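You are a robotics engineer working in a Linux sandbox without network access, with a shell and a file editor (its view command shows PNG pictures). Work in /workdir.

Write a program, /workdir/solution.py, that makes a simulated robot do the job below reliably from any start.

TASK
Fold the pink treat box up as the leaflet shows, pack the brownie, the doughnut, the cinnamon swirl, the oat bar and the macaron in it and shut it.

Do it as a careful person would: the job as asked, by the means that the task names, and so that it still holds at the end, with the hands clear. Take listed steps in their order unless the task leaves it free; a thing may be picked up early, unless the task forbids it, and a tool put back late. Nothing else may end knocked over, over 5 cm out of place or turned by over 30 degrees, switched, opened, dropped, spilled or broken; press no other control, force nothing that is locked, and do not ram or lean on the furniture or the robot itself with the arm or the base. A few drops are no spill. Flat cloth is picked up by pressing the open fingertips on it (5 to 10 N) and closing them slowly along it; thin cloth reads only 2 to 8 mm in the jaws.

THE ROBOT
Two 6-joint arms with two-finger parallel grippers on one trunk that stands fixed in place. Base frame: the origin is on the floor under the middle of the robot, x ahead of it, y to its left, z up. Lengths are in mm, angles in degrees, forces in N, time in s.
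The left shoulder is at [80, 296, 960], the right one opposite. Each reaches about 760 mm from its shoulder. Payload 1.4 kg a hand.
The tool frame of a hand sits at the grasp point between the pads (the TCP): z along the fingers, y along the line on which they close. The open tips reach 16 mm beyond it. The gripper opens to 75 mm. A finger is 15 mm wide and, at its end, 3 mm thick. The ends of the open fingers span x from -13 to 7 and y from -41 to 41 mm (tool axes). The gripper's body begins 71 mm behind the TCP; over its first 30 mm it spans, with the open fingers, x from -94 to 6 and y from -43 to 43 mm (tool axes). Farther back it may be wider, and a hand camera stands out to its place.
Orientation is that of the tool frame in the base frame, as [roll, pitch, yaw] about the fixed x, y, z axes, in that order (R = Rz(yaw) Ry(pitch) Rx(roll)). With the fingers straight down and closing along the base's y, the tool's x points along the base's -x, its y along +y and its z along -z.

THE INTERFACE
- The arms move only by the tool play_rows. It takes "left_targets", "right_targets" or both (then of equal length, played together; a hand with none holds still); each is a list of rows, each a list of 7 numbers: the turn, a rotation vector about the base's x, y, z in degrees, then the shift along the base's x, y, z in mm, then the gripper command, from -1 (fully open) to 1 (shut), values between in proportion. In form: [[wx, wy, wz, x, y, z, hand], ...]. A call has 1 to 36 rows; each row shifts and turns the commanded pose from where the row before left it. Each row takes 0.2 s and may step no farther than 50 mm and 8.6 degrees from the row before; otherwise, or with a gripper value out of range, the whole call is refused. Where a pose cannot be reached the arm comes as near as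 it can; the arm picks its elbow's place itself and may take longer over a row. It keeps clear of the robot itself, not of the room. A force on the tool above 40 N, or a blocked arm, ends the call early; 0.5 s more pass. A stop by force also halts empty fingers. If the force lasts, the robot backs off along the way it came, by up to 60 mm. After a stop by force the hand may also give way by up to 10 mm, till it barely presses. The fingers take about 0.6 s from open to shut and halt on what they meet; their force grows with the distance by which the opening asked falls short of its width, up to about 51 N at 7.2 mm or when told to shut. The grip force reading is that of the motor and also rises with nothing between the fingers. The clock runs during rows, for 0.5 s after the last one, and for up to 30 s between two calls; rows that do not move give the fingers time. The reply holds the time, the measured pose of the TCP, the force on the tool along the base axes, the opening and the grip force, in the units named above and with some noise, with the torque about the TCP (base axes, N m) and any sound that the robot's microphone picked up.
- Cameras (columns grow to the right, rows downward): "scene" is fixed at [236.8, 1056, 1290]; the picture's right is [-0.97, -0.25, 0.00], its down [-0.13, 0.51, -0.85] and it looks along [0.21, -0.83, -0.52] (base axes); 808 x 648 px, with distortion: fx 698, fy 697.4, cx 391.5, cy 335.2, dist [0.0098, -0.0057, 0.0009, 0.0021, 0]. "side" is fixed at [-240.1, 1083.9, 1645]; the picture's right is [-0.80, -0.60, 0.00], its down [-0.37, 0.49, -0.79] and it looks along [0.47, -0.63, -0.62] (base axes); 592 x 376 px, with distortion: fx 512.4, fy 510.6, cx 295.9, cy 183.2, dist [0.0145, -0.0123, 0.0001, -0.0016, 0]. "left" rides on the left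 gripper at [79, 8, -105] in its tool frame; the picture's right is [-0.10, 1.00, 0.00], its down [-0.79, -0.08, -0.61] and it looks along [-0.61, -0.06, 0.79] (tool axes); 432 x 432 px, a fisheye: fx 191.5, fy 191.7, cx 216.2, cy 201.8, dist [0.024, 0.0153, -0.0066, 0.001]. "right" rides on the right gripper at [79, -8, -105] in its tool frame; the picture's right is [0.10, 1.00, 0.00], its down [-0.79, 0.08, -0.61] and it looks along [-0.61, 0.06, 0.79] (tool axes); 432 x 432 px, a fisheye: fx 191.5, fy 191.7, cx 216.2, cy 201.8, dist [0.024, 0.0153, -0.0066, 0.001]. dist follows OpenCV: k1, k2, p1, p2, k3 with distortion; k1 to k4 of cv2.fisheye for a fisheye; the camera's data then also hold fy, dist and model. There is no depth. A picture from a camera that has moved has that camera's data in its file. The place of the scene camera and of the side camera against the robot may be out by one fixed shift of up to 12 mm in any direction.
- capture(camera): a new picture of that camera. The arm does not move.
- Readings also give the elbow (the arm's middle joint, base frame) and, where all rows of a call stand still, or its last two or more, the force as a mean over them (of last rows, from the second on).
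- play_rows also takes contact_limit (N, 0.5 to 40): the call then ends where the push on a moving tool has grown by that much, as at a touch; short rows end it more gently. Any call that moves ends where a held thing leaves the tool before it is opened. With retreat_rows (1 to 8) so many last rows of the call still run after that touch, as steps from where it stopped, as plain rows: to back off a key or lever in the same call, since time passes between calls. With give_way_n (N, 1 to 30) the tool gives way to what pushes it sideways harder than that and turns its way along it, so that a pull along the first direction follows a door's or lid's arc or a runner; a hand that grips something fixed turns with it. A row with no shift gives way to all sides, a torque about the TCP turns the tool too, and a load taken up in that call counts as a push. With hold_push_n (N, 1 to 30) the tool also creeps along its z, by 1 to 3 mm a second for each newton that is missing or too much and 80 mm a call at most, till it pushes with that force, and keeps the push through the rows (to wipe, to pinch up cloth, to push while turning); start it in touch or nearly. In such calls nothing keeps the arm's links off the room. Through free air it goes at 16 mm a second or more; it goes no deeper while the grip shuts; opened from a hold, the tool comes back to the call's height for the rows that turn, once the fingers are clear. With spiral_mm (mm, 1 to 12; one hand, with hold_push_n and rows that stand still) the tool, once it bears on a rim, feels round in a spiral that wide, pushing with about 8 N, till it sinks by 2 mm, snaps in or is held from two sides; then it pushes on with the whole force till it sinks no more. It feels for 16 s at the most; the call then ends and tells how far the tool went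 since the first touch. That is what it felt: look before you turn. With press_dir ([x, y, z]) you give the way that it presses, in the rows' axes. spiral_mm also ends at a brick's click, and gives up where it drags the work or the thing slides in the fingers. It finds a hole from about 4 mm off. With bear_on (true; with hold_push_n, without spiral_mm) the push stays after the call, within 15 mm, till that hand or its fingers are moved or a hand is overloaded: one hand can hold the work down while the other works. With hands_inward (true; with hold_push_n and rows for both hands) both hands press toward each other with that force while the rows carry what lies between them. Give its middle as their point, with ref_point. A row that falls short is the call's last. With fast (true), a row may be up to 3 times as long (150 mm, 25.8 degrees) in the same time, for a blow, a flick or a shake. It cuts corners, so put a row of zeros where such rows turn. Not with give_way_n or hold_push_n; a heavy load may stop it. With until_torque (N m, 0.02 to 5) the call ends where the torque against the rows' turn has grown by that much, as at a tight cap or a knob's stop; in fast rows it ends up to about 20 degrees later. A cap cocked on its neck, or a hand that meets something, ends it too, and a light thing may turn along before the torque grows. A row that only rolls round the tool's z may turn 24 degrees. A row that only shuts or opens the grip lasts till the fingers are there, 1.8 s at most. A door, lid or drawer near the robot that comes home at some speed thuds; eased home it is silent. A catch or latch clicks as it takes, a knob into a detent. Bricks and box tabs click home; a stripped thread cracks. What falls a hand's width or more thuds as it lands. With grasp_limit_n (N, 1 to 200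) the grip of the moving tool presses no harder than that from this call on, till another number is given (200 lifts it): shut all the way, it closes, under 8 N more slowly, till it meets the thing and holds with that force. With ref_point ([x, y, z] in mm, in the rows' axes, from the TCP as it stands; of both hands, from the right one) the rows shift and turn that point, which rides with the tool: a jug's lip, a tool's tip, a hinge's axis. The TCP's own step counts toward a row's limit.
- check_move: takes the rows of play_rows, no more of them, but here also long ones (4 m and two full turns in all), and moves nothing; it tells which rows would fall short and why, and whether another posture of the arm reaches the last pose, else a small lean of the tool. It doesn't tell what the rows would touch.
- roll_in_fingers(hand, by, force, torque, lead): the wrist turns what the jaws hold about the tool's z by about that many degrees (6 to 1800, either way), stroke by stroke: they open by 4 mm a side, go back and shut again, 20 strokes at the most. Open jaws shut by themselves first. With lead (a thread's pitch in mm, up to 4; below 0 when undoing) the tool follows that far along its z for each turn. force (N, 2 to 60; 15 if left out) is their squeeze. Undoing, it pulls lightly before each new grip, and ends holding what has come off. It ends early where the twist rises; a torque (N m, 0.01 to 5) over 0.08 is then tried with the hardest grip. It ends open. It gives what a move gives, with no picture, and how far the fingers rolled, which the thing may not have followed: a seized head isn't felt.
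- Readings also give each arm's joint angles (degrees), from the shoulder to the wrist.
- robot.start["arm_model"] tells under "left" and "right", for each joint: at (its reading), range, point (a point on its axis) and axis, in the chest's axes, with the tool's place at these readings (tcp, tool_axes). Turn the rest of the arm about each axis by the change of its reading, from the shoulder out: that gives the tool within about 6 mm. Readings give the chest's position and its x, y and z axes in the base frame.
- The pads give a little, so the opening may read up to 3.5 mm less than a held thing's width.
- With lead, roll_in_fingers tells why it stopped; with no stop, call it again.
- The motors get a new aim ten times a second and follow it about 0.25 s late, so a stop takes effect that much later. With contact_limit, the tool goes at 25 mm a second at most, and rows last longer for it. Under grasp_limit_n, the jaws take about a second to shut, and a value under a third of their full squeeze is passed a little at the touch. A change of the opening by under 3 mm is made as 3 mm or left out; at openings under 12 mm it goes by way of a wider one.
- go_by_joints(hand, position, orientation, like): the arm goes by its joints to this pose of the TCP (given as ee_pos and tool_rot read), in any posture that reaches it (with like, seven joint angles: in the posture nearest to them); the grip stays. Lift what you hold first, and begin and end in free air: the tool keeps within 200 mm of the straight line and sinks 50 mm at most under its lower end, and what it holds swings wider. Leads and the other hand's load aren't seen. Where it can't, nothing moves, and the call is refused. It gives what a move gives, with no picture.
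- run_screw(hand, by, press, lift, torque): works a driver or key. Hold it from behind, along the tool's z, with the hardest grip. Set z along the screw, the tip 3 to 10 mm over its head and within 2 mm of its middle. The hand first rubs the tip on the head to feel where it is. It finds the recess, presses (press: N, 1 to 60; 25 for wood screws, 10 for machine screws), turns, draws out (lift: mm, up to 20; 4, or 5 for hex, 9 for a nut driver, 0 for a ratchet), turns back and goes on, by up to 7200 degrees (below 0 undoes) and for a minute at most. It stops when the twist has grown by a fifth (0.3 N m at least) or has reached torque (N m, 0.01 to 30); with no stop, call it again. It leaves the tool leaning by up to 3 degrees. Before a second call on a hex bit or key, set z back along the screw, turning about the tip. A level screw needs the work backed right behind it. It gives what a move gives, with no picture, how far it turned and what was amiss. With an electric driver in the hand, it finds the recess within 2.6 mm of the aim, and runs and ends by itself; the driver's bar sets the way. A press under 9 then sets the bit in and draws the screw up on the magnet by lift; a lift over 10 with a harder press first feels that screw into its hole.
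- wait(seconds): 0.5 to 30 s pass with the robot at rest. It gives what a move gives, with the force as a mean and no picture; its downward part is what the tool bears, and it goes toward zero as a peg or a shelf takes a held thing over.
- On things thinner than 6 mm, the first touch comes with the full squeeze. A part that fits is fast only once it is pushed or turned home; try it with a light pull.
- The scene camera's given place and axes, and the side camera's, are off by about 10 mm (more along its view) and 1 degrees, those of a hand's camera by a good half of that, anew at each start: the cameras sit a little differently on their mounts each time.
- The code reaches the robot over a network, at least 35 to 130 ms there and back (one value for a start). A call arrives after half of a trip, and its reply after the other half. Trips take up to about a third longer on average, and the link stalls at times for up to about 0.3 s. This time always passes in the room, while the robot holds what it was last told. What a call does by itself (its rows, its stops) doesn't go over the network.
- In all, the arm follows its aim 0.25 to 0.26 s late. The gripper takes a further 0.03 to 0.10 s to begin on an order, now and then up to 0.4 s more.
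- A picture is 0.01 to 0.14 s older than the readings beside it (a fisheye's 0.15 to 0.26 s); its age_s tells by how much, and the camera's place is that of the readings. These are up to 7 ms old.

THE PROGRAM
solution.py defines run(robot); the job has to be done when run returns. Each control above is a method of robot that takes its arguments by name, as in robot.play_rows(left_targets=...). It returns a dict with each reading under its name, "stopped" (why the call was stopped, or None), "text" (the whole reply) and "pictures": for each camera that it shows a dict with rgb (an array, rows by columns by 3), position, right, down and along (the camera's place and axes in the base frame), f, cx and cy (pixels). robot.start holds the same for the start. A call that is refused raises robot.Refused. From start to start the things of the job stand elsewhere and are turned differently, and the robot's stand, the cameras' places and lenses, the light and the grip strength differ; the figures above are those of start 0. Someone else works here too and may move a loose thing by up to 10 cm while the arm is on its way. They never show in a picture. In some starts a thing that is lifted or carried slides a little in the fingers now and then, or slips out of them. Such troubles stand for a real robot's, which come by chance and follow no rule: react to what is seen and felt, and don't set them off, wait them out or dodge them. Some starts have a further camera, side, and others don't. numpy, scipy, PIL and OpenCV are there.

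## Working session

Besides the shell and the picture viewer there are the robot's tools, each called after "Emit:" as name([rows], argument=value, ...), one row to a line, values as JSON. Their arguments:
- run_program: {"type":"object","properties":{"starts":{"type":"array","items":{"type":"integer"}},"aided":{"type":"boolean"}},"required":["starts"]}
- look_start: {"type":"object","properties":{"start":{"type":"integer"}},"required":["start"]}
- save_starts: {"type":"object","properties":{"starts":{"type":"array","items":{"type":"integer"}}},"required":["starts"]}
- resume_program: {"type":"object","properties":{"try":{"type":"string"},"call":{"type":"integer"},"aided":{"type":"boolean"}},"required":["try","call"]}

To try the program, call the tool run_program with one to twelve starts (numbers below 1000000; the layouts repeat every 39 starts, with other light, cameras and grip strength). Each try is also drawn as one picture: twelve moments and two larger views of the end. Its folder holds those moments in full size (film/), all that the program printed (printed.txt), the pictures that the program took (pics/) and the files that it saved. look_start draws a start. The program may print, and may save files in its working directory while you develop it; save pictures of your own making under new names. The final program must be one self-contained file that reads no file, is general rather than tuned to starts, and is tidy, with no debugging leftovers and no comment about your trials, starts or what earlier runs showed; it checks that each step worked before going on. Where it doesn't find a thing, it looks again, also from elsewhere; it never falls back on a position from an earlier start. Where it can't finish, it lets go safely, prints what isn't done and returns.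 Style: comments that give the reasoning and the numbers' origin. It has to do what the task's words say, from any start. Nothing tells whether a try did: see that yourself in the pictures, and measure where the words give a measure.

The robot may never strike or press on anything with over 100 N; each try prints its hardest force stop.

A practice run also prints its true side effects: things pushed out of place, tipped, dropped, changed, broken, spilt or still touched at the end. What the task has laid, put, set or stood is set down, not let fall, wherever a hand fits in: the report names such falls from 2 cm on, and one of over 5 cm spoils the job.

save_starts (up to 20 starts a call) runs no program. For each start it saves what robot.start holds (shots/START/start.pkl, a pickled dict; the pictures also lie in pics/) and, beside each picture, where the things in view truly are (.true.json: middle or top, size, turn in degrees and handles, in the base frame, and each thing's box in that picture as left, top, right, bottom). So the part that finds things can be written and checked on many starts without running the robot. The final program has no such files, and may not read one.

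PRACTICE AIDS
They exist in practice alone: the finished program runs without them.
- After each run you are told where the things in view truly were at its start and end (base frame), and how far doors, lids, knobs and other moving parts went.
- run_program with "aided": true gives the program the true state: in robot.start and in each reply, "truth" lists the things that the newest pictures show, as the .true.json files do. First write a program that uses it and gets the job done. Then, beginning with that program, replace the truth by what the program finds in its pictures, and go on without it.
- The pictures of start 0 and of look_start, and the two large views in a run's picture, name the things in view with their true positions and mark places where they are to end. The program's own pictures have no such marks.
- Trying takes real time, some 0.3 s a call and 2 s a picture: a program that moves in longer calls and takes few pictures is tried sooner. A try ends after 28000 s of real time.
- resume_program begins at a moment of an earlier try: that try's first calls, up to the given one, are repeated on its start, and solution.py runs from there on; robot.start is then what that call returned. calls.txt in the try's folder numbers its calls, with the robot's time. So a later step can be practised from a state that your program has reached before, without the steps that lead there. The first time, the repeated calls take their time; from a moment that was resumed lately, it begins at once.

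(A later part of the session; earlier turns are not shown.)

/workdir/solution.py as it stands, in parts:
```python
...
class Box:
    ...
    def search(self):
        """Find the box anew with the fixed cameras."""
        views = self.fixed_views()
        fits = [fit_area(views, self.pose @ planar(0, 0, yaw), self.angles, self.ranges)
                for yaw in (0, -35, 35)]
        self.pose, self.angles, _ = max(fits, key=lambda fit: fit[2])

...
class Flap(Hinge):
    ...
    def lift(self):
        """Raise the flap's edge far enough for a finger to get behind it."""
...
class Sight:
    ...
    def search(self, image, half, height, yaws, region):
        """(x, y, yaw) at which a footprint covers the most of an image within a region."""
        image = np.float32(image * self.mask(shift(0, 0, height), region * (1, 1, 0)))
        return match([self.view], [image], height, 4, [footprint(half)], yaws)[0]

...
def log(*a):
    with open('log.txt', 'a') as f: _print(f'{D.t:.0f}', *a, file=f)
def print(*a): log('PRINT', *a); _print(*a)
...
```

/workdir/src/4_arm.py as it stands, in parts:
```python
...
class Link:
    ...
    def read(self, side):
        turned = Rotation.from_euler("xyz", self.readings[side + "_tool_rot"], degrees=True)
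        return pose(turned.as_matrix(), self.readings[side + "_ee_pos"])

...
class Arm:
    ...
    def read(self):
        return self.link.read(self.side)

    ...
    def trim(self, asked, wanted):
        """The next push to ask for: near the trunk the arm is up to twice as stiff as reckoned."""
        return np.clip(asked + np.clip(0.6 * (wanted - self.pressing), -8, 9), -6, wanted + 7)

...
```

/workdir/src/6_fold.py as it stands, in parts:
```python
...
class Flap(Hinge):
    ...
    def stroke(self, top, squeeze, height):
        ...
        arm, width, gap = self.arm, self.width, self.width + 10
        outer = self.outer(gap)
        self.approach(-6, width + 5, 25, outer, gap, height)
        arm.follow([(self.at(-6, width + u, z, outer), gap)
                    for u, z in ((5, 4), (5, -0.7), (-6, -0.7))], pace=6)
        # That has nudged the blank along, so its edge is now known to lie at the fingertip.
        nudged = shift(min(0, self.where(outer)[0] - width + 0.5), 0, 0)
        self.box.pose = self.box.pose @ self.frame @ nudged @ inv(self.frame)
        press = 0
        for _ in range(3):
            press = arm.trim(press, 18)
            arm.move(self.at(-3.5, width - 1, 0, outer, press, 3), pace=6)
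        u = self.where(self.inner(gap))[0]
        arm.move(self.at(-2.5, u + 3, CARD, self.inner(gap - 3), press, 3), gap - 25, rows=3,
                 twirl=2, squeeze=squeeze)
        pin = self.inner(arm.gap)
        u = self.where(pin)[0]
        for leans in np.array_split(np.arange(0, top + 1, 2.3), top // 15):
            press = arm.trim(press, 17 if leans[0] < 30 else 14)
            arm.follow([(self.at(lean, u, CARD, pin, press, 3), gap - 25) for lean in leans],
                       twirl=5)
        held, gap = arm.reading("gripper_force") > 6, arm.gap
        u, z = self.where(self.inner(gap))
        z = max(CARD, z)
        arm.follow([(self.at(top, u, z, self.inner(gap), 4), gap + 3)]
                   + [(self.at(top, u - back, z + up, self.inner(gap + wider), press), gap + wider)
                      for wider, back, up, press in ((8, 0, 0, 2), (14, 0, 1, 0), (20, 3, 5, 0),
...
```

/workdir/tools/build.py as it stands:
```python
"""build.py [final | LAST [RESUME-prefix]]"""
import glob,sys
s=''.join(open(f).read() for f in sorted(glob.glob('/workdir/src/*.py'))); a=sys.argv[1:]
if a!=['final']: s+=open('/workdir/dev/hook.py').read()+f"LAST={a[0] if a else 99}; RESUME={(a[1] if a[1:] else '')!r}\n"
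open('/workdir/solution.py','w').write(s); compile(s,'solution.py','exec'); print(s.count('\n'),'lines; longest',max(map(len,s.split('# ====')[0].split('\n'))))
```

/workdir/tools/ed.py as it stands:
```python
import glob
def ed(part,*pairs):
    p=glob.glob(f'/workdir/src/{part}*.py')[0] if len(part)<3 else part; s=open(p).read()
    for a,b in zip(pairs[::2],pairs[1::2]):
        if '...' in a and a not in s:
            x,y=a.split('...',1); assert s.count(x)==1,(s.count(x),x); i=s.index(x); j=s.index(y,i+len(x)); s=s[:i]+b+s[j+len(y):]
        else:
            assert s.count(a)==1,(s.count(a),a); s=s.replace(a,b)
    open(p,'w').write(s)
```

Emit:
run_program(starts=[1,28], aided=true)

```text
start 1: the program ran to its end; ended at 1119 s after 634 calls; force stops 0; side effects: none; picture: runs/093_start1/film.png
truly, at the start (base frame, mm): pink treat box middle [395.0, 230.0, 741.0], turned -2.0 degrees; brownie middle [275.0, -77.0, 766.0], turned -86.0 degrees; pink treat box inside top [395.0, 232.0, 743.0], turned -2.0 degrees; doughnut middle [359.0, -76.0, 763.0], turned -90.0 degrees; cinnamon swirl middle [445.0, -76.0, 763.0], turned -50.0 degrees; oat bar middle [299.0, -180.0, 763.0], turned -3.0 degrees; macaron middle [419.0, -179.0, 764.0], turned -90.0 degrees; pink treat box front wall middle [391.0, 124.0, 741.0], turned to -0.0 degrees (shut 90.0, open 0.0); pink treat box wall top middle [390.0, 95.0, 741.0], turned to -0.0 degrees (shut 90.0, open 0.0); pink treat box left front ear middle [268.0, 130.0, 741.0], turned to -0.0 degrees (shut 90.0, open 0.0); pink treat box left side middle [272.0, 235.0, 741.0], turned to 0.0 degrees (shut 90.0, open 0.0); pink treat box inner wall middle [389.0, 65.0, 741.0], turned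 to -0.0 degrees (shut 90.0, open 0.0); pink treat box right front ear middle [514.0, 120.0, 741.0], turned to -0.0 degrees (shut 90.0, open 0.0); pink treat box right side middle [518.0, 225.0, 741.0], turned to 0.0 degrees (shut 90.0, open 0.0); pink treat box back wall middle [400.0, 336.0, 741.0], turned to -0.0 degrees (shut 90.0, open 0.0); pink treat box left back ear middle [277.0, 340.0, 741.0], turned to 0.0 degrees (shut 90.0, open 0.0)
truly, at the end (base frame, mm): pink treat box middle [397.0, 123.0, 741.0], turned 0.0 degrees; brownie middle [353.0, 104.0, 757.0], turned -89.0 degrees; pink treat box inside top [397.0, 125.0, 743.0], turned 0.0 degrees; doughnut middle [347.0, 161.0, 754.0], turned -87.0 degrees; cinnamon swirl middle [455.0, 160.0, 754.0], turned -36.0 degrees; oat bar middle [430.0, 99.0, 754.0], turned -1.0 degrees; macaron middle [396.0, 167.0, 755.0], turned -88.0 degrees; pink treat box left back ear middle [330.0, 199.0, 768.0], turned to 89.6 degrees (shut 90.0, open 0.0); pink treat box back wall middle [397.0, 203.0, 768.0], turned to 87.7 degrees (shut 90.0, open 0.0); pink treat box right back ear middle [465.0, 199.0, 768.0], turned to 89.6 degrees (shut 90.0, open 0.0); serving board middle [358.0, -132.0, 746.0], turned -90.0 degrees; pink treat box lid middle [397.0, 130.0, 793.0], turned to 93.4 degrees (shut 90.0, open 0.0); pink treat box left lid wing middle [308.0, 127.0, 773.0], turned to 97.5 degrees (shut 90.0, open 0.0); pink treat box left side middle [301.0, 123.0, 768.0], turned to 89.5 degrees (shut 90.0, open 0.0); pink treat box right lid wing middle [487.0, 127.0, 773.0], turned to 97.7 degrees (shut 90.0, open 0.0); pink treat box right side middle [494.0, 123.0, 768.0], turned to 89.5 degrees (shut 90.0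, open 0.0)
truly, parts that move: pink treat box front wall turns from 90 (shut) to 0 (open) degrees: -0 at the start, -0.1 to 91.3 on the way, 89.5 at the end; pink treat box wall top turns from 90 (shut) to 0 (open) degrees: -0 at the start, -0.1 to 90.5 on the way, 87.7 at the end; pink treat box left front ear turns from 90 (shut) to 0 (open) degrees: -0 at the start, -0.3 to 153.8 on the way, 89.6 at the end; pink treat box left side turns from 90 (shut) to 0 (open) degrees: 0 at the start, 0 to 134.3 on the way, 89.5 at the end; pink treat box inner wall turns from 90 (shut) to 0 (open) degrees: -0 at the start, -0 to 123.6 on the way, 91.5 at the end; pink treat box right front ear turns from 90 (shut) to 0 (open) degrees: -0 at the start, -1.3 to 153.8 on the way, 89.6 at the end; pink treat box right side turns from 90 (shut) to 0 (open) degrees: 0 at the start, 0 to 135.3 on the way, 89.5 at the end; pink treat box back wall turns from 90 (shut) to 0 (open) degrees: -0 at the start, -0.2 to 90.5 on the way, 87.7 at the end

start 28: the program ran to its end; ended at 483 s after 326 calls; force stops 0; side effects: none; picture: runs/093_start28/film.png
truly, at the start (base frame, mm): pink treat box middle [431.0, 120.0, 741.0], turned -28.0 degrees; brownie middle [613.0, -231.0, 766.0], turned 119.0 degrees; pink treat box inside top [432.0, 121.0, 743.0], turned -28.0 degrees; doughnut middle [537.0, -267.0, 763.0], turned 115.0 degrees; cinnamon swirl middle [460.0, -304.0, 763.0], turned 155.0 degrees; oat bar middle [548.0, -148.0, 763.0], turned -158.0 degrees; macaron middle [440.0, -199.0, 764.0], turned 115.0 degrees; pink treat box left front ear middle [273.0, 85.0, 741.0], turned to -0.0 degrees (shut 90.0, open 0.0); pink treat box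 front wall middle [381.0, 26.0, 741.0], turned to -0.0 degrees (shut 90.0, open 0.0); pink treat box left side middle [322.0, 178.0, 741.0], turned to 0.0 degrees (shut 90.0, open 0.0); pink treat box wall top middle [367.0, 0.0, 741.0], turned to -0.0 degrees (shut 90.0, open 0.0); pink treat box inner wall middle [353.0, -26.0, 741.0], turned to -0.0 degrees (shut 90.0, open 0.0); serving board middle [515.0, -217.0, 746.0], turned 115.0 degrees; pink treat box left back ear middle [372.0, 270.0, 741.0], turned to 0.0 degrees (shut 90.0, open 0.0); pink treat box back wall middle [481.0, 213.0, 741.0], turned to -0.0 degrees (shut 90.0, open 0.0); pink treat box right front ear middle [490.0, -31.0, 741.0], turned to -0.0 degrees (shut 90.0, open 0.0)
truly, at the end (base frame, mm): pink treat box middle [413.0, 192.0, 742.0], turned 2.0 degrees; brownie middle [613.0, -231.0, 766.0], turned 119.0 degrees; pink treat box inside top [413.0, 194.0, 743.0], turned 2.0 degrees; doughnut middle [537.0, -267.0, 763.0], turned 115.0 degrees; cinnamon swirl middle [460.0, -304.0, 763.0], turned 155.0 degrees; oat bar middle [548.0, -148.0, 763.0], turned -158.0 degrees; macaron middle [440.0, -199.0, 764.0], turned 115.0 degrees; pink treat box left lid wing middle [294.0, 398.0, 742.0], turned to 0.4 degrees (shut 90.0, open 0.0); pink treat box lid middle [406.0, 398.0, 741.0], turned to 0.0 degrees (shut 90.0, open 0.0); pink treat box lid flap middle [403.0, 494.0, 742.0], turned to 0.0 degrees (shut 90.0, open 0.0); pink treat box left back ear middle [287.0, 293.0, 744.0], turned to 0.1 degrees (shut 90.0, open 0.0); pink treat box back wall middle [409.0, 298.0, 742.0], turned to -0.0 degrees (shut 90.0, open 0.0); pink treat box right lid wing middle [518.0, 405.0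, 742.0], turned to 0.0 degrees (shut 90.0, open 0.0); pink treat box right back ear middle [512.0, 300.0, 767.0], turned to -0.9 degrees (shut 90.0, open 0.0); pink treat box left side middle [290.0, 188.0, 744.0], turned to 5.0 degrees (shut 90.0, open 0.0); serving board middle [515.0, -217.0, 746.0], turned 115.0 degrees
truly, parts that move: pink treat box left front ear turns from 90 (shut) to 0 (open) degrees: -0 at the start, -0.1 to -0 on the way, -0.1 at the end; pink treat box front wall turns from 90 (shut) to 0 (open) degrees: -0 at the start, -0 to 0.1 on the way, 0 at the end; pink treat box left side turns from 90 (shut) to 0 (open) degrees: 0 at the start, 0 to 6.5 on the way, 5 at the end; pink treat box wall top turns from 90 (shut) to 0 (open) degrees: -0 at the start, -0 to -0 on the way, 0 at the end; pink treat box inner wall turns from 90 (shut) to 0 (open) degrees: -0 at the start, -0 to -0 on the way, 0 at the end; pink treat box left back ear turns from 90 (shut) to 0 (open) degrees: 0 at the start, 0 to 0.2 on the way, 0.1 at the end; pink treat box back wall turns from 90 (shut) to 0 (open) degrees: -0 at the start, -0 to 0.2 on the way, -0 at the end; pink treat box right front ear turns from 90 (shut) to 0 (open) degrees: -0 at the start, -0.9 to -0 on the way, -0.9 at the end
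fold the left side: the left side does not come up
fold the left side: the left side is not between the fingers
fold the left side: the left side is not between the fingers
fold the left side: the left side is not between the fingers
```

```bash
cd /workdir; tools/lg 093 | cut -c1-260
```

```text
## 093_start1
1119 FINISHED
1119 DONE shut the lid RS=90 LS=90 RBE=90 LBE=90 RFE=90 LFE=90 FW=90 WT=88 IW=92 BW=88 LID=93 RW=98 LW=98 FL=86 397,124,1 m(-1,44,15/-88) c(58,37,14/-36) d(-50,38,14/-87) o(33,-24,14/-1) b(-44,-19,17/-89)
## 093_start28
293 PRINT fold the left side: the left side does not come up
351 PRINT fold the left side: the left side is not between the fingers
412 PRINT fold the left side: the left side is not between the fingers
471 PRINT fold the left side: the left side is not between the fingers
482 FAIL fold the left side
187 DONE calibrate the right arm RS=79 386,190,-1 
```

View /workdir/runs/093_start1/film.png

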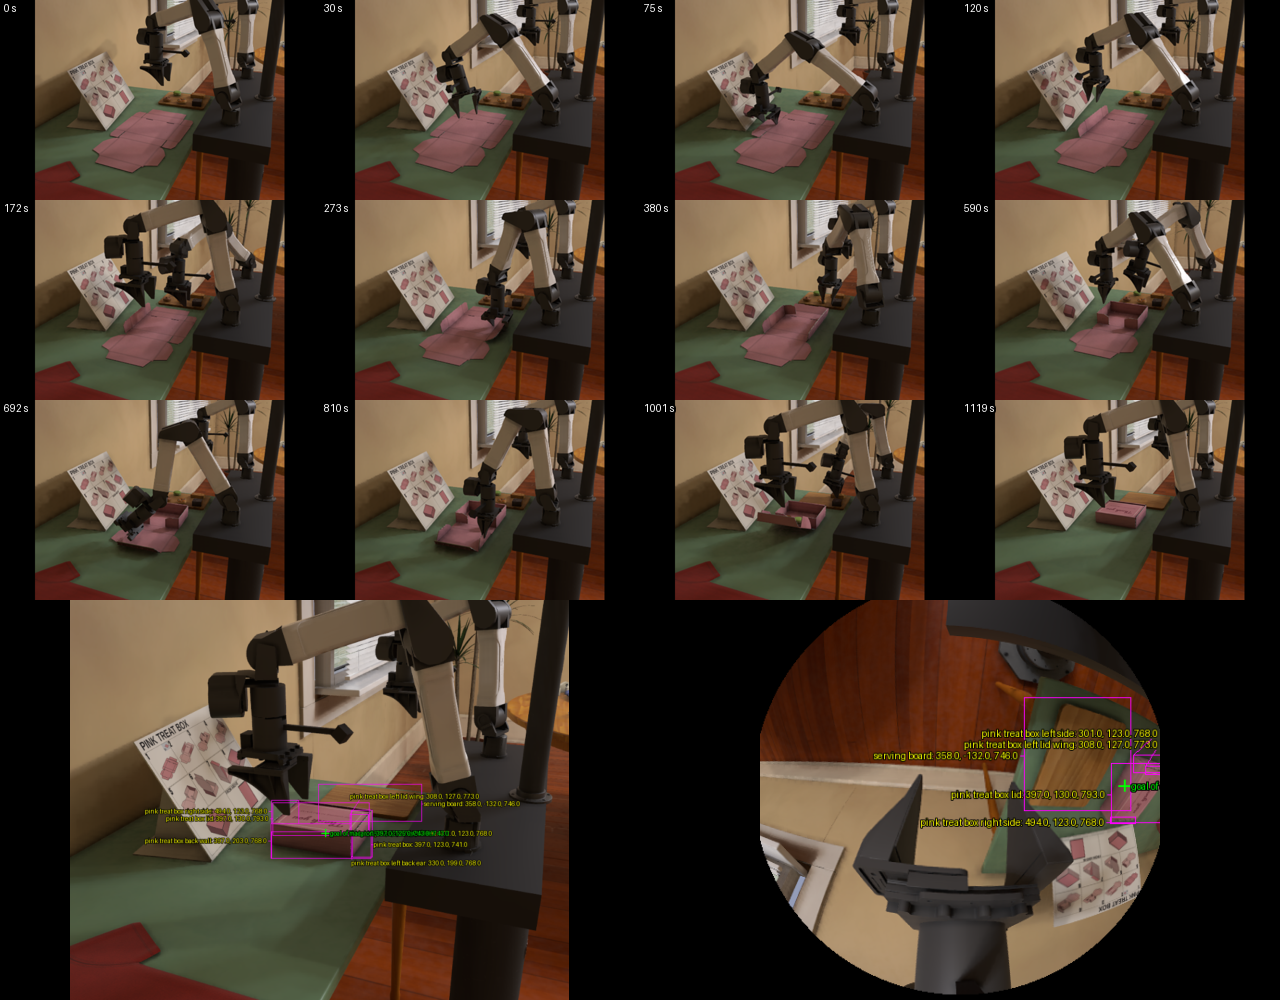

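```bash
cd /workdir && cp -r src src_v1; tools/lg 093_start28 3 'stroke|lift' | head -50 | cut -c1-120; echo; tools/lg 093_start1 3 'stroke|lift|pinch' | head -40 | cut -c1-120; grep treats runs/093_start1/log.txt
```

```text
## 093_start28
193 look l stroke+7 #15 d1 n184 a0.99 z-1.1 err 1.9,2.9,0.2 LS=-0(1)
195 look l stroke+7 #16 d1 n144 a0.99 z-1.2 err 1.2,2.1,0.0 LS=1(1)
197 m l stroke+8 p-113,-0,3 e-0,-0,1 F-2,0,1 g63.9/0 | 390,189,-1
198 m l stroke+16 p-110,2,-1 e-8,-1,-1 F-3,-1,1 g64.2/1 | 396,190,0
199 m l stroke+16 p-111,3,-1 e-9,-7,3 F-6,1,18 g64.2/2 | 396,190,0
200 m l stroke+16 p-111,2,-1 e-9,-7,3 F-6,3,18 g64.2/2 | 396,190,0
202 m l stroke+18 p-113,2,-2 e4,-9,5 F-5,3,26 g63.5/13 | 396,190,0 LS=2
205 m l stroke+24 p-103,2,6 e-9,-3,5 F-3,2,11 g39.1/0 | 396,190,0
207 m l stroke+24 p-100,2,12 e-26,-3,17 F-2,2,15 g38.8/0 | 396,190,0
209 m l stroke+29 p-103,-0,30 e-0,-0,-1 F1,-0,-1 g58.9/0 | 396,190,0
209 look l lift+15 #17 d4 n141 a0.99 z0.1 err -2.2,1.4,-0.5 LS=2(3)
211 look l stroke+7 #18 d2 n139 a0.99 z-0.7 err -0.6,2.0,-0.3 LS=12(3)
212 look l stroke+7 #19 d1 n148 a0.99 z-0.5 err 0.3,1.8,-0.3 LS=4(3)
215 m l stroke+8 p-115,-0,2 e-3,-0,-0 F-1,1,1 g63.9/0 | 398,190,0
216 m l stroke+16 p-117,1,1 e-15,-3,1 F-4,-0,13 g63.9/1 | 398,190,0
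217 m l stroke+16 p-117,0,0 e-15,-6,2 F-4,1,19 g63.9/1 | 398,190,0
218 m l stroke+16 p-117,-0,1 e-15,-6,2 F-4,1,14 g63.9/0 | 398,190,0
219 m l stroke+18 p-120,-0,0 e-4,-7,3 F-4,3,19 g58.6/16 | 399,190,0
221 m l stroke+24 p-113,1,7 e-13,-3,5 F-3,-0,4 g39.4/0 | 406,191,0
223 m l stroke+24 p-111,1,12 e-33,-4,21 F-4,2,16 g38.8/0 | 406,191,0
225 m l stroke+29 p-114,-1,31 e-1,-1,-1 F0,-0,-1 g58.6/0 | 406,191,0
225 look l lift+15 #20 d6 n159 a0.99 z0.1 err -0.7,2.8,0.3 LS=3(2)
228 look l stroke+7 #21 d1 n154 a0.99 z-1.1 err 0.0,2.3,0.4 LS=11(2)
229 look l stroke+7 #22 d1 n145 a0.99 z-0.1 err 0.7,2.5,0.6 LS=3(2)
231 m l stroke+8 p-117,0,2 e-4,0,-0 F-1,0,2 g63.5/0 | 407,192,0
233 m l stroke+16 p-116,0,1 e-14,-3,1 F-4,1,14 g63.5/1 | 409,192,0
233 m l stroke+16 p-117,0,1 e-14,-5,2 F-0,3,21 g63.5/0 | 409,192,0
234 m l stroke+16 p-116,1,1 e-14,-4,1 F-3,2,18 g63.5/0 | 409,192,0
236 m l stroke+18 p-120,1,0 e-6,-4,3 F-4,1,15 g55.5/11 | 409,192,0
238 m l stroke+24 p-112,1,7 e-13,-2,5 F-2,1,5 g38.8/0 | 412,192,1
240 m l stroke+24 p-110,2,11 e-32,-3,21 F-3,1,16 g38.1/0 | 412,192,1
242 m l stroke+29 p-112,-1,30 e0,-1,-0 F0,1,-1 g58.3/0 | 412,192,1
242 look l lift+15 #23 d3 n163 a0.99 z0.2 err -1.4,2.4,-0.2 LS=4(3)
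244 look l stroke+7 #24 d1 n154 a0.99 z-1.0 err -0.5,2.2,-0.2 LS=12(3)
246 look l stroke+7 #25 d1 n136 a0.99 z-0.6 err 0.4,1.9,-0.0 LS=4(3)
248 m l stroke+8 p-116,-0,3 e-4,-0,0 F-1,0,1 g63.5/0 | 413,193,1
249 m l stroke+16 p-115,1,1 e-13,-3,1 F-4,1,12 g63.5/1 | 415,193,1
250 m l stroke+16 p-116,1,0 e-13,-5,2 F-2,0,18 g63.5/0 | 415,193,1
251 m l stroke+16 p-116,1,0 e-13,-5,3 F-2,-0,18 g63.5/0 | 415,193,1
253 m l stroke+18 p-119,1,-0 e-3,-7,4 F-7,2,23 g57.0/14 | 415,193,1
255 m l stroke+24 p-114,1,8 e-14,-2,5 F-0,1,8 g41.9/0 | 420,194,1
257 m l stroke+24 p-110,1,12 e-28,-2,17 F-4,1,12 g38.4/0 | 421,194,1
259 m l stroke+29 p-113,-1,30 e0,-1,-1 F0,0,-1 g58.3/0 | 420,194,1
259 look l lift+15 #26 d5 n160 a0.99 z0.1 err -0.7,1.2,0.3 LS=4(3)
261 look l stroke+7 #27 d1 n154 a0.99 z-0.9 err 0.5,1.5,0.4 LS=11(3)
263 look l stroke+7 #28 d1 n134 a0.99 z-0.7 err 1.3,1.7,0.5 LS=3(3)
265 m l stroke+8 p-114,-0,3 e-2,-0,0 F0,-1,1 g63.5/1 | 425,194,2
267 m l stroke+16 p-117,1,1 e-14,-3,1 F-5,1,16 g63.5/0 | 425,194,2
267 m l stroke+16 p-117,0,1 e-15,-5,2 F-3,2,16 g63.5/1 | 425,194,2

## 093_start1
185 look l stroke+7 #12 d1 n215 a0.99 z-0.1 err 1.1,1.8,0.7 LS=-1(0)
186 look l stroke+7 #13 d0 n143 a0.99 z-1.9 err 0.8,1.6,0.7 LS=-1(0)
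189 m l stroke+8 p-123,0,3 e-10,0,0 F-3,1,10 g64.0/0 | 385,189,-1
190 m l stroke+16 p-122,1,1 e-20,-0,-0 F-6,3,14 g64.2/1 | 385,189,-1
191 m l stroke+16 p-122,0,1 e-20,-3,1 F-5,1,17 g63.9/0 | 386,189,-1
191 m l stroke+16 p-122,0,1 e-20,-3,1 F-4,3,17 g63.9/0 | 386,189,-1
193 m l stroke+18 p-122,0,2 e-5,-4,3 F-5,3,18 g57.1/15 | 385,189,-1
195 m l stroke+24 p-120,1,11 e-17,-1,7 F-4,2,15 g56.2/10 | 385,189,-1 LS=20
197 m l stroke+24 p-112,1,14 e-19,-0,12 F-3,-0,9 g38.9/0 | 387,189,-1 LS=5
199 m l stroke+29 p-116,-1,31 e-0,-1,-1 F-0,1,-2 g59.2/0 | 387,189,-1
199 look l lift+15 #14 d2 n174 a0.99 z-0.0 err -2.5,2.2,0.7 LS=4(5)
201 look l stroke+7 #15 d3 n150 a0.99 z-1.5 err -0.0,2.2,0.8 LS=4(5)
202 look l stroke+7 #16 d0 n127 a0.99 z-0.6 err 0.4,2.5,1.0 LS=4(5)
205 m l stroke+8 p-123,1,3 e-11,1,-0 F-3,2,7 g63.4/1 | 387,189,-1
206 m l stroke+16 p-121,1,2 e-18,-1,1 F-5,1,15 g62.8/0 | 388,189,-1
207 m l stroke+16 p-121,0,2 e-19,-3,2 F0,3,18 g63.4/1 | 388,189,-1
207 m l stroke+16 p-121,0,2 e-19,-3,2 F-1,4,17 g63.3/0 | 388,189,-1
209 m l stroke+18 p-122,-0,2 e-5,-4,3 F-3,4,20 g57.4/10 | 387,189,-1
212 m l stroke+24 p-115,0,9 e-11,-1,4 F-1,-0,8 g39.0/0 | 389,189,-1
214 m l stroke+24 p-112,1,14 e-24,-1,16 F-0,0,13 g38.7/0 | 389,189,-1
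215 m l stroke+29 p-116,-1,31 e-1,-1,-1 F-0,-0,-1 g58.9/0 | 389,189,-1
215 look l lift+15 #17 d0 n173 a0.99 z-0.1 err -1.9,1.9,0.8 LS=4(5)
218 look l stroke+7 #18 d2 n154 a0.99 z-1.3 err 0.2,1.0,0.8 LS=5(5)
219 look l stroke+7 #19 d0 n126 a0.99 z-0.2 err 0.2,1.1,0.6 LS=5(5)
222 m l stroke+8 p-122,0,3 e-10,0,0 F-3,1,9 g64.0/0 | 389,189,-1
222 m l stroke+16 p-122,0,2 e-19,-1,0 F-6,3,12 g63.8/0 | 389,189,-1
223 m l stroke+16 p-122,0,1 e-19,-3,1 F-7,4,23 g64.0/0 | 389,189,-1
224 m l stroke+16 p-121,1,2 e-19,-1,0 F-5,2,14 g63.8/0 | 389,189,-1
226 m l stroke+18 p-123,-1,2 e-8,-3,2 F-4,3,17 g54.8/12 | 389,189,-1
228 m l stroke+24 p-116,-1,9 e-11,-2,5 F-2,-1,6 g40.8/0 | 392,189,0
230 m l stroke+24 p-112,-0,13 e-24,-3,17 F-2,-0,13 g37.0/0 | 392,189,0
232 m l stroke+29 p-116,-1,30 e-0,-1,-1 F-0,0,-0 g57.4/0 | 392,189,-1
232 look l lift+15 #20 d1 n169 a0.99 z0.1 err -1.8,1.8,0.8 LS=4(5)
234 look l stroke+7 #21 d2 n156 a0.99 z-1.3 err 0.3,1.1,0.9 LS=4(5)
236 look l stroke+7 #22 d0 n126 a0.97 z-1.2 err 0.6,1.3,0.8 LS=5(5)
238 m l stroke+8 p-123,1,2 e-11,1,-0 F-3,1,9 g63.4/1 | 392,189,-1
239 m l stroke+16 p-121,1,2 e-19,-1,0 F-7,4,18 g63.1/0 | 393,189,0
240 m l stroke+16 p-121,1,2 e-19,-1,-0 F-7,3,18 g63.1/0 | 393,188,0
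241 m l stroke+16 p-121,1,2 e-19,-1,0 F-7,3,17 g63.1/0 | 393,188,-1
899   treats c539 m2,0,0(q0.80) c6,2,0(q0.54) d2,0,0(q0.55) o4,2,0/2(q0.27) b4,0,0/2(q0.84)
906   treats c541 m2,2,0(q0.85) c1,2,0(q0.47) d2,1,0(q0.60) o4,2,0/2(q0.25) b4,0,0/2(q0.29)
936   treats c554 c0,1,0(q0.42) d2,2,0(q0.55) o4,2,0/2(q0.01) b4,0,0/2(q0.05)
964   treats c567 d-0,0,0(q0.55) o-(q0.24) b0,0,0/-1(q0.89)
989   treats c580 o3,2,0/0(q0.31) b3,3,0/-1(q0.88)
994   treats c582 o1,2,0/3(q0.68) b-2,-4,0/-0(q0.63)
1022   treats c595 b-2,1,0/-29(q0.68)
```

```bash
cd /workdir && sed -n '/def stroke/,/def lift/p' runs/089_start1/solution.py | sed -n 6,28p; cat > tools/strokes.py <<'E'
import sys,glob,re
for f in sorted(sum([glob.glob(f'/workdir/runs/{a}*/log.txt') for a in sys.argv[1:]],[])):
    out=[]; cur=''
    for l in open(f):
        m=re.search(r'== (\d+)',l)
        if m: cur=f' [{m[1]}]'
        m=re.search(r'look l lift.*=(-?\d+)(\((-?\d+)\))?',l)
        if m: out.append(cur+' '+(m[3] or m[1])); cur=''
        if '! stopped' in l and 'force' in l: out.append('F')
    print(f.split('/')[3],''.join(out))
E
python3 tools/strokes.py 083 086 088 089 091 093; tools/lg 089_start1 3 'stroke|lift' | grep -v "look l stroke"| head -16 | cut -c1-120;  tools/lg 093_start28 1 'stroke|lift' | grep -v "look l stroke"| head -20 | cut -c1-120
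```

```text
        arm, width, gap, press = self.arm, self.width, self.width + 10, 18
        outer = self.outer(gap)
        self.approach(-6, width + 5, 25, outer, gap, height)
        arm.follow([(self.at(-6, width + u, z, outer), gap)
                    for u, z in ((5, 4), (5, -0.7), (-6, -0.7))], pace=6)
        # That has nudged the blank along, so its edge is now known to lie at the fingertip.
        nudged = shift(min(0, self.where(outer)[0] - width + 0.5), 0, 0)
        self.box.pose = self.box.pose @ self.frame @ nudged @ inv(self.frame)
        arm.follow([(self.at(-3.5, width - 1, 0, outer, k * press, 3), gap)
                    for k in (0.3, 0.7, 1)], pace=6)
        u = self.where(self.inner(gap))[0]
        arm.move(self.at(-2.5, u + 3, CARD, self.inner(gap - 3), press, 3), gap - 25, rows=3,
                 twirl=2, squeeze=squeeze)
        pin = self.inner(arm.gap)
        u = self.where(pin)[0]
        arm.follow([(self.at(lean, u, CARD, pin, np.interp(lean, (30, 80), (press, 0)), 3), gap - 25)
                    for lean in np.arange(0, top + 1, 2.3)], twirl=5)
        held, gap = arm.reading("gripper_force") > 6, arm.gap
        u, z = self.where(self.inner(gap))
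        z = max(CARD, z)
        arm.follow([(self.at(top, u, z, self.inner(gap), 4), gap + 3)]
                   + [(self.at(top, u - back, z + up, self.inner(gap + wider), press), gap + wider)
                      for wider, back, up, press in ((8, 0, 0, 2), (14, 0, 1, 0), (20, 3, 5, 0),
083_start1 
083_start4 
086_start1 
088_start1 
088_start22  [1] 34 [3] 34
088_start3  [1] 28
089_start1  [1] 25 [3] 25 [4] 24
089_start22  [1] 5 18 34 [4] 23
089_start3  [1] 34 [3] 27 [4] 20
091_start22  [11] 6 21 [12] 9 7 25 [13] 9 28
093_start1  [1] 7 26 [3] 5 5 5 15 31 [4] 7 21 [11] 4 21 [12] 6 7 21 [13] 8 27
093_start28  [1] 8 26 [3] 3 2 3 3 4 3 4 5 6
## 089_start1
192 m l stroke+8 p-123,0,3 e-11,0,0 F-2,2,10 g64.0/0 | 386,189,-1
194 m l stroke+13 p-125,2,-1 e-23,-8,3 F-9,5,34 g64.0/0 | 386,189,-1
195 m l stroke+16 p-128,1,-1 e3,-10,6 F-0,5,28 g56.7/11 | 385,188,-1
199 m l stroke+20 p-120,0,17 e-33,-3,25 F-0,3,24 g48.4/16 | 387,189,-1 LS=34
201 m l stroke+25 p-124,-1,33 e-1,-1,-1 F0,0,-2 g68.5/0 | 387,189,-1 LS=10
207 m l stroke+8 p-123,0,3 e-10,0,-0 F-4,2,9 g63.6/1 | 387,189,-1
208 m l stroke+13 p-122,1,0 e-20,-8,4 F-3,3,31 g63.4/0 | 388,188,-1
210 m l stroke+16 p-125,1,-1 e3,-11,5 F-5,5,31 g56.4/17 | 386,188,-1
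215 m l stroke+20 p-114,1,22 e-30,-0,31 F-2,1,16 g48.0/15 | 388,188,-1 LS=58
217 m l stroke+25 p-116,-1,40 e0,-1,-1 F1,-1,-1 g68.0/0 | 387,188,-1 LS=25
217 look l lift+7 #15 d4 n154 a0.99 z0.4 err -3.5,2.9,0.6 LS=26(25)
## 093_start28
68 m l stroke+8 p121,1,4 e8,1,1 F5,-0,3 g63.5/0 | 393,157,-29
70 m l stroke+16 p118,-0,1 e23,4,8 F-0,-0,8 g63.5/1 | 392,157,-29
70 m l stroke+16 p118,-0,-0 e27,8,12 F3,-0,17 g63.5/0 | 392,157,-29
71 m l stroke+16 p117,-1,-1 e27,8,12 F6,0,16 g63.5/0 | 392,157,-29
73 m l stroke+18 p119,0,-0 e10,9,14 F1,0,18 g59.2/17 | 393,156,-29
75 m l stroke+24 p115,-0,8 e31,7,18 F2,1,18 g58.3/10 | 393,156,-29 RS=21
77 m l stroke+24 p106,1,12 e38,6,26 F1,-1,16 g40.6/0 | 392,157,-29 RS=8
79 m l stroke+29 p111,0,31 e1,0,-1 F2,0,0 g60.5/0 | 391,158,-29
79 look l lift+15 #5 d1 n114 a0.99 z1.4 err 1.8,-1.6,0.4 RS=6(8)
86 m l stroke+8 p121,-0,4 e9,-0,1 F5,-0,3 g63.5/0 | 391,158,-29
88 m l stroke+16 p119,-1,1 e24,4,8 F3,1,10 g63.5/1 | 391,158,-29
89 m l stroke+16 p118,-1,-0 e26,7,11 F0,-1,14 g63.5/1 | 391,158,-30
90 m l stroke+16 p118,-0,-1 e28,8,13 F0,-1,16 g63.5/1 | 391,158,-30
91 m l stroke+18 p120,-0,-0 e10,8,14 F1,-1,18 g54.6/10 | 391,157,-29
93 m l stroke+24 p118,-1,7 e31,6,18 F3,0,18 g49.3/17 | 391,158,-29 RS=25
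95 m l stroke+24 p114,-1,12 e44,5,28 F2,-1,17 g49.0/17 | 391,158,-29 RS=41
98 m l stroke+24 p110,-0,20 e45,3,42 F-1,-1,14 g46.2/16 | 391,158,-29 RS=58
100 m l stroke+29 p114,-0,39 e2,-0,-0 F2,0,-2 g66.3/0 | 389,159,-30 RS=26
100 look l lift+15 #8 d2 n123 a0.99 z1.7 err 1.1,-0.5,1.3 RS=25(26)
```

```bash
cd /workdir && python3 - <<'E'
exec(open('/workdir/tools/ed.py').read())
s=open('src/6_fold.py').read()
s=s.replace('arm.trim(press, 18)','arm.trim(press, 27)').replace('press, 3)','press, 6)').replace('17 if leans[0] < 30 else 14','26 if leans[0] < 30 else 19').replace('''        press = 0
        for _ in range(3):''','''        press = 3
        for _ in range(3):''')
open('src/6_fold.py','w').write(s)
E
python3 tools/build.py 99 093_start28; grep "== 3" runs/093_start28/log.txt
```

```text
1966 lines; longest 108
188 == 3 fold the left side (call 122)
```

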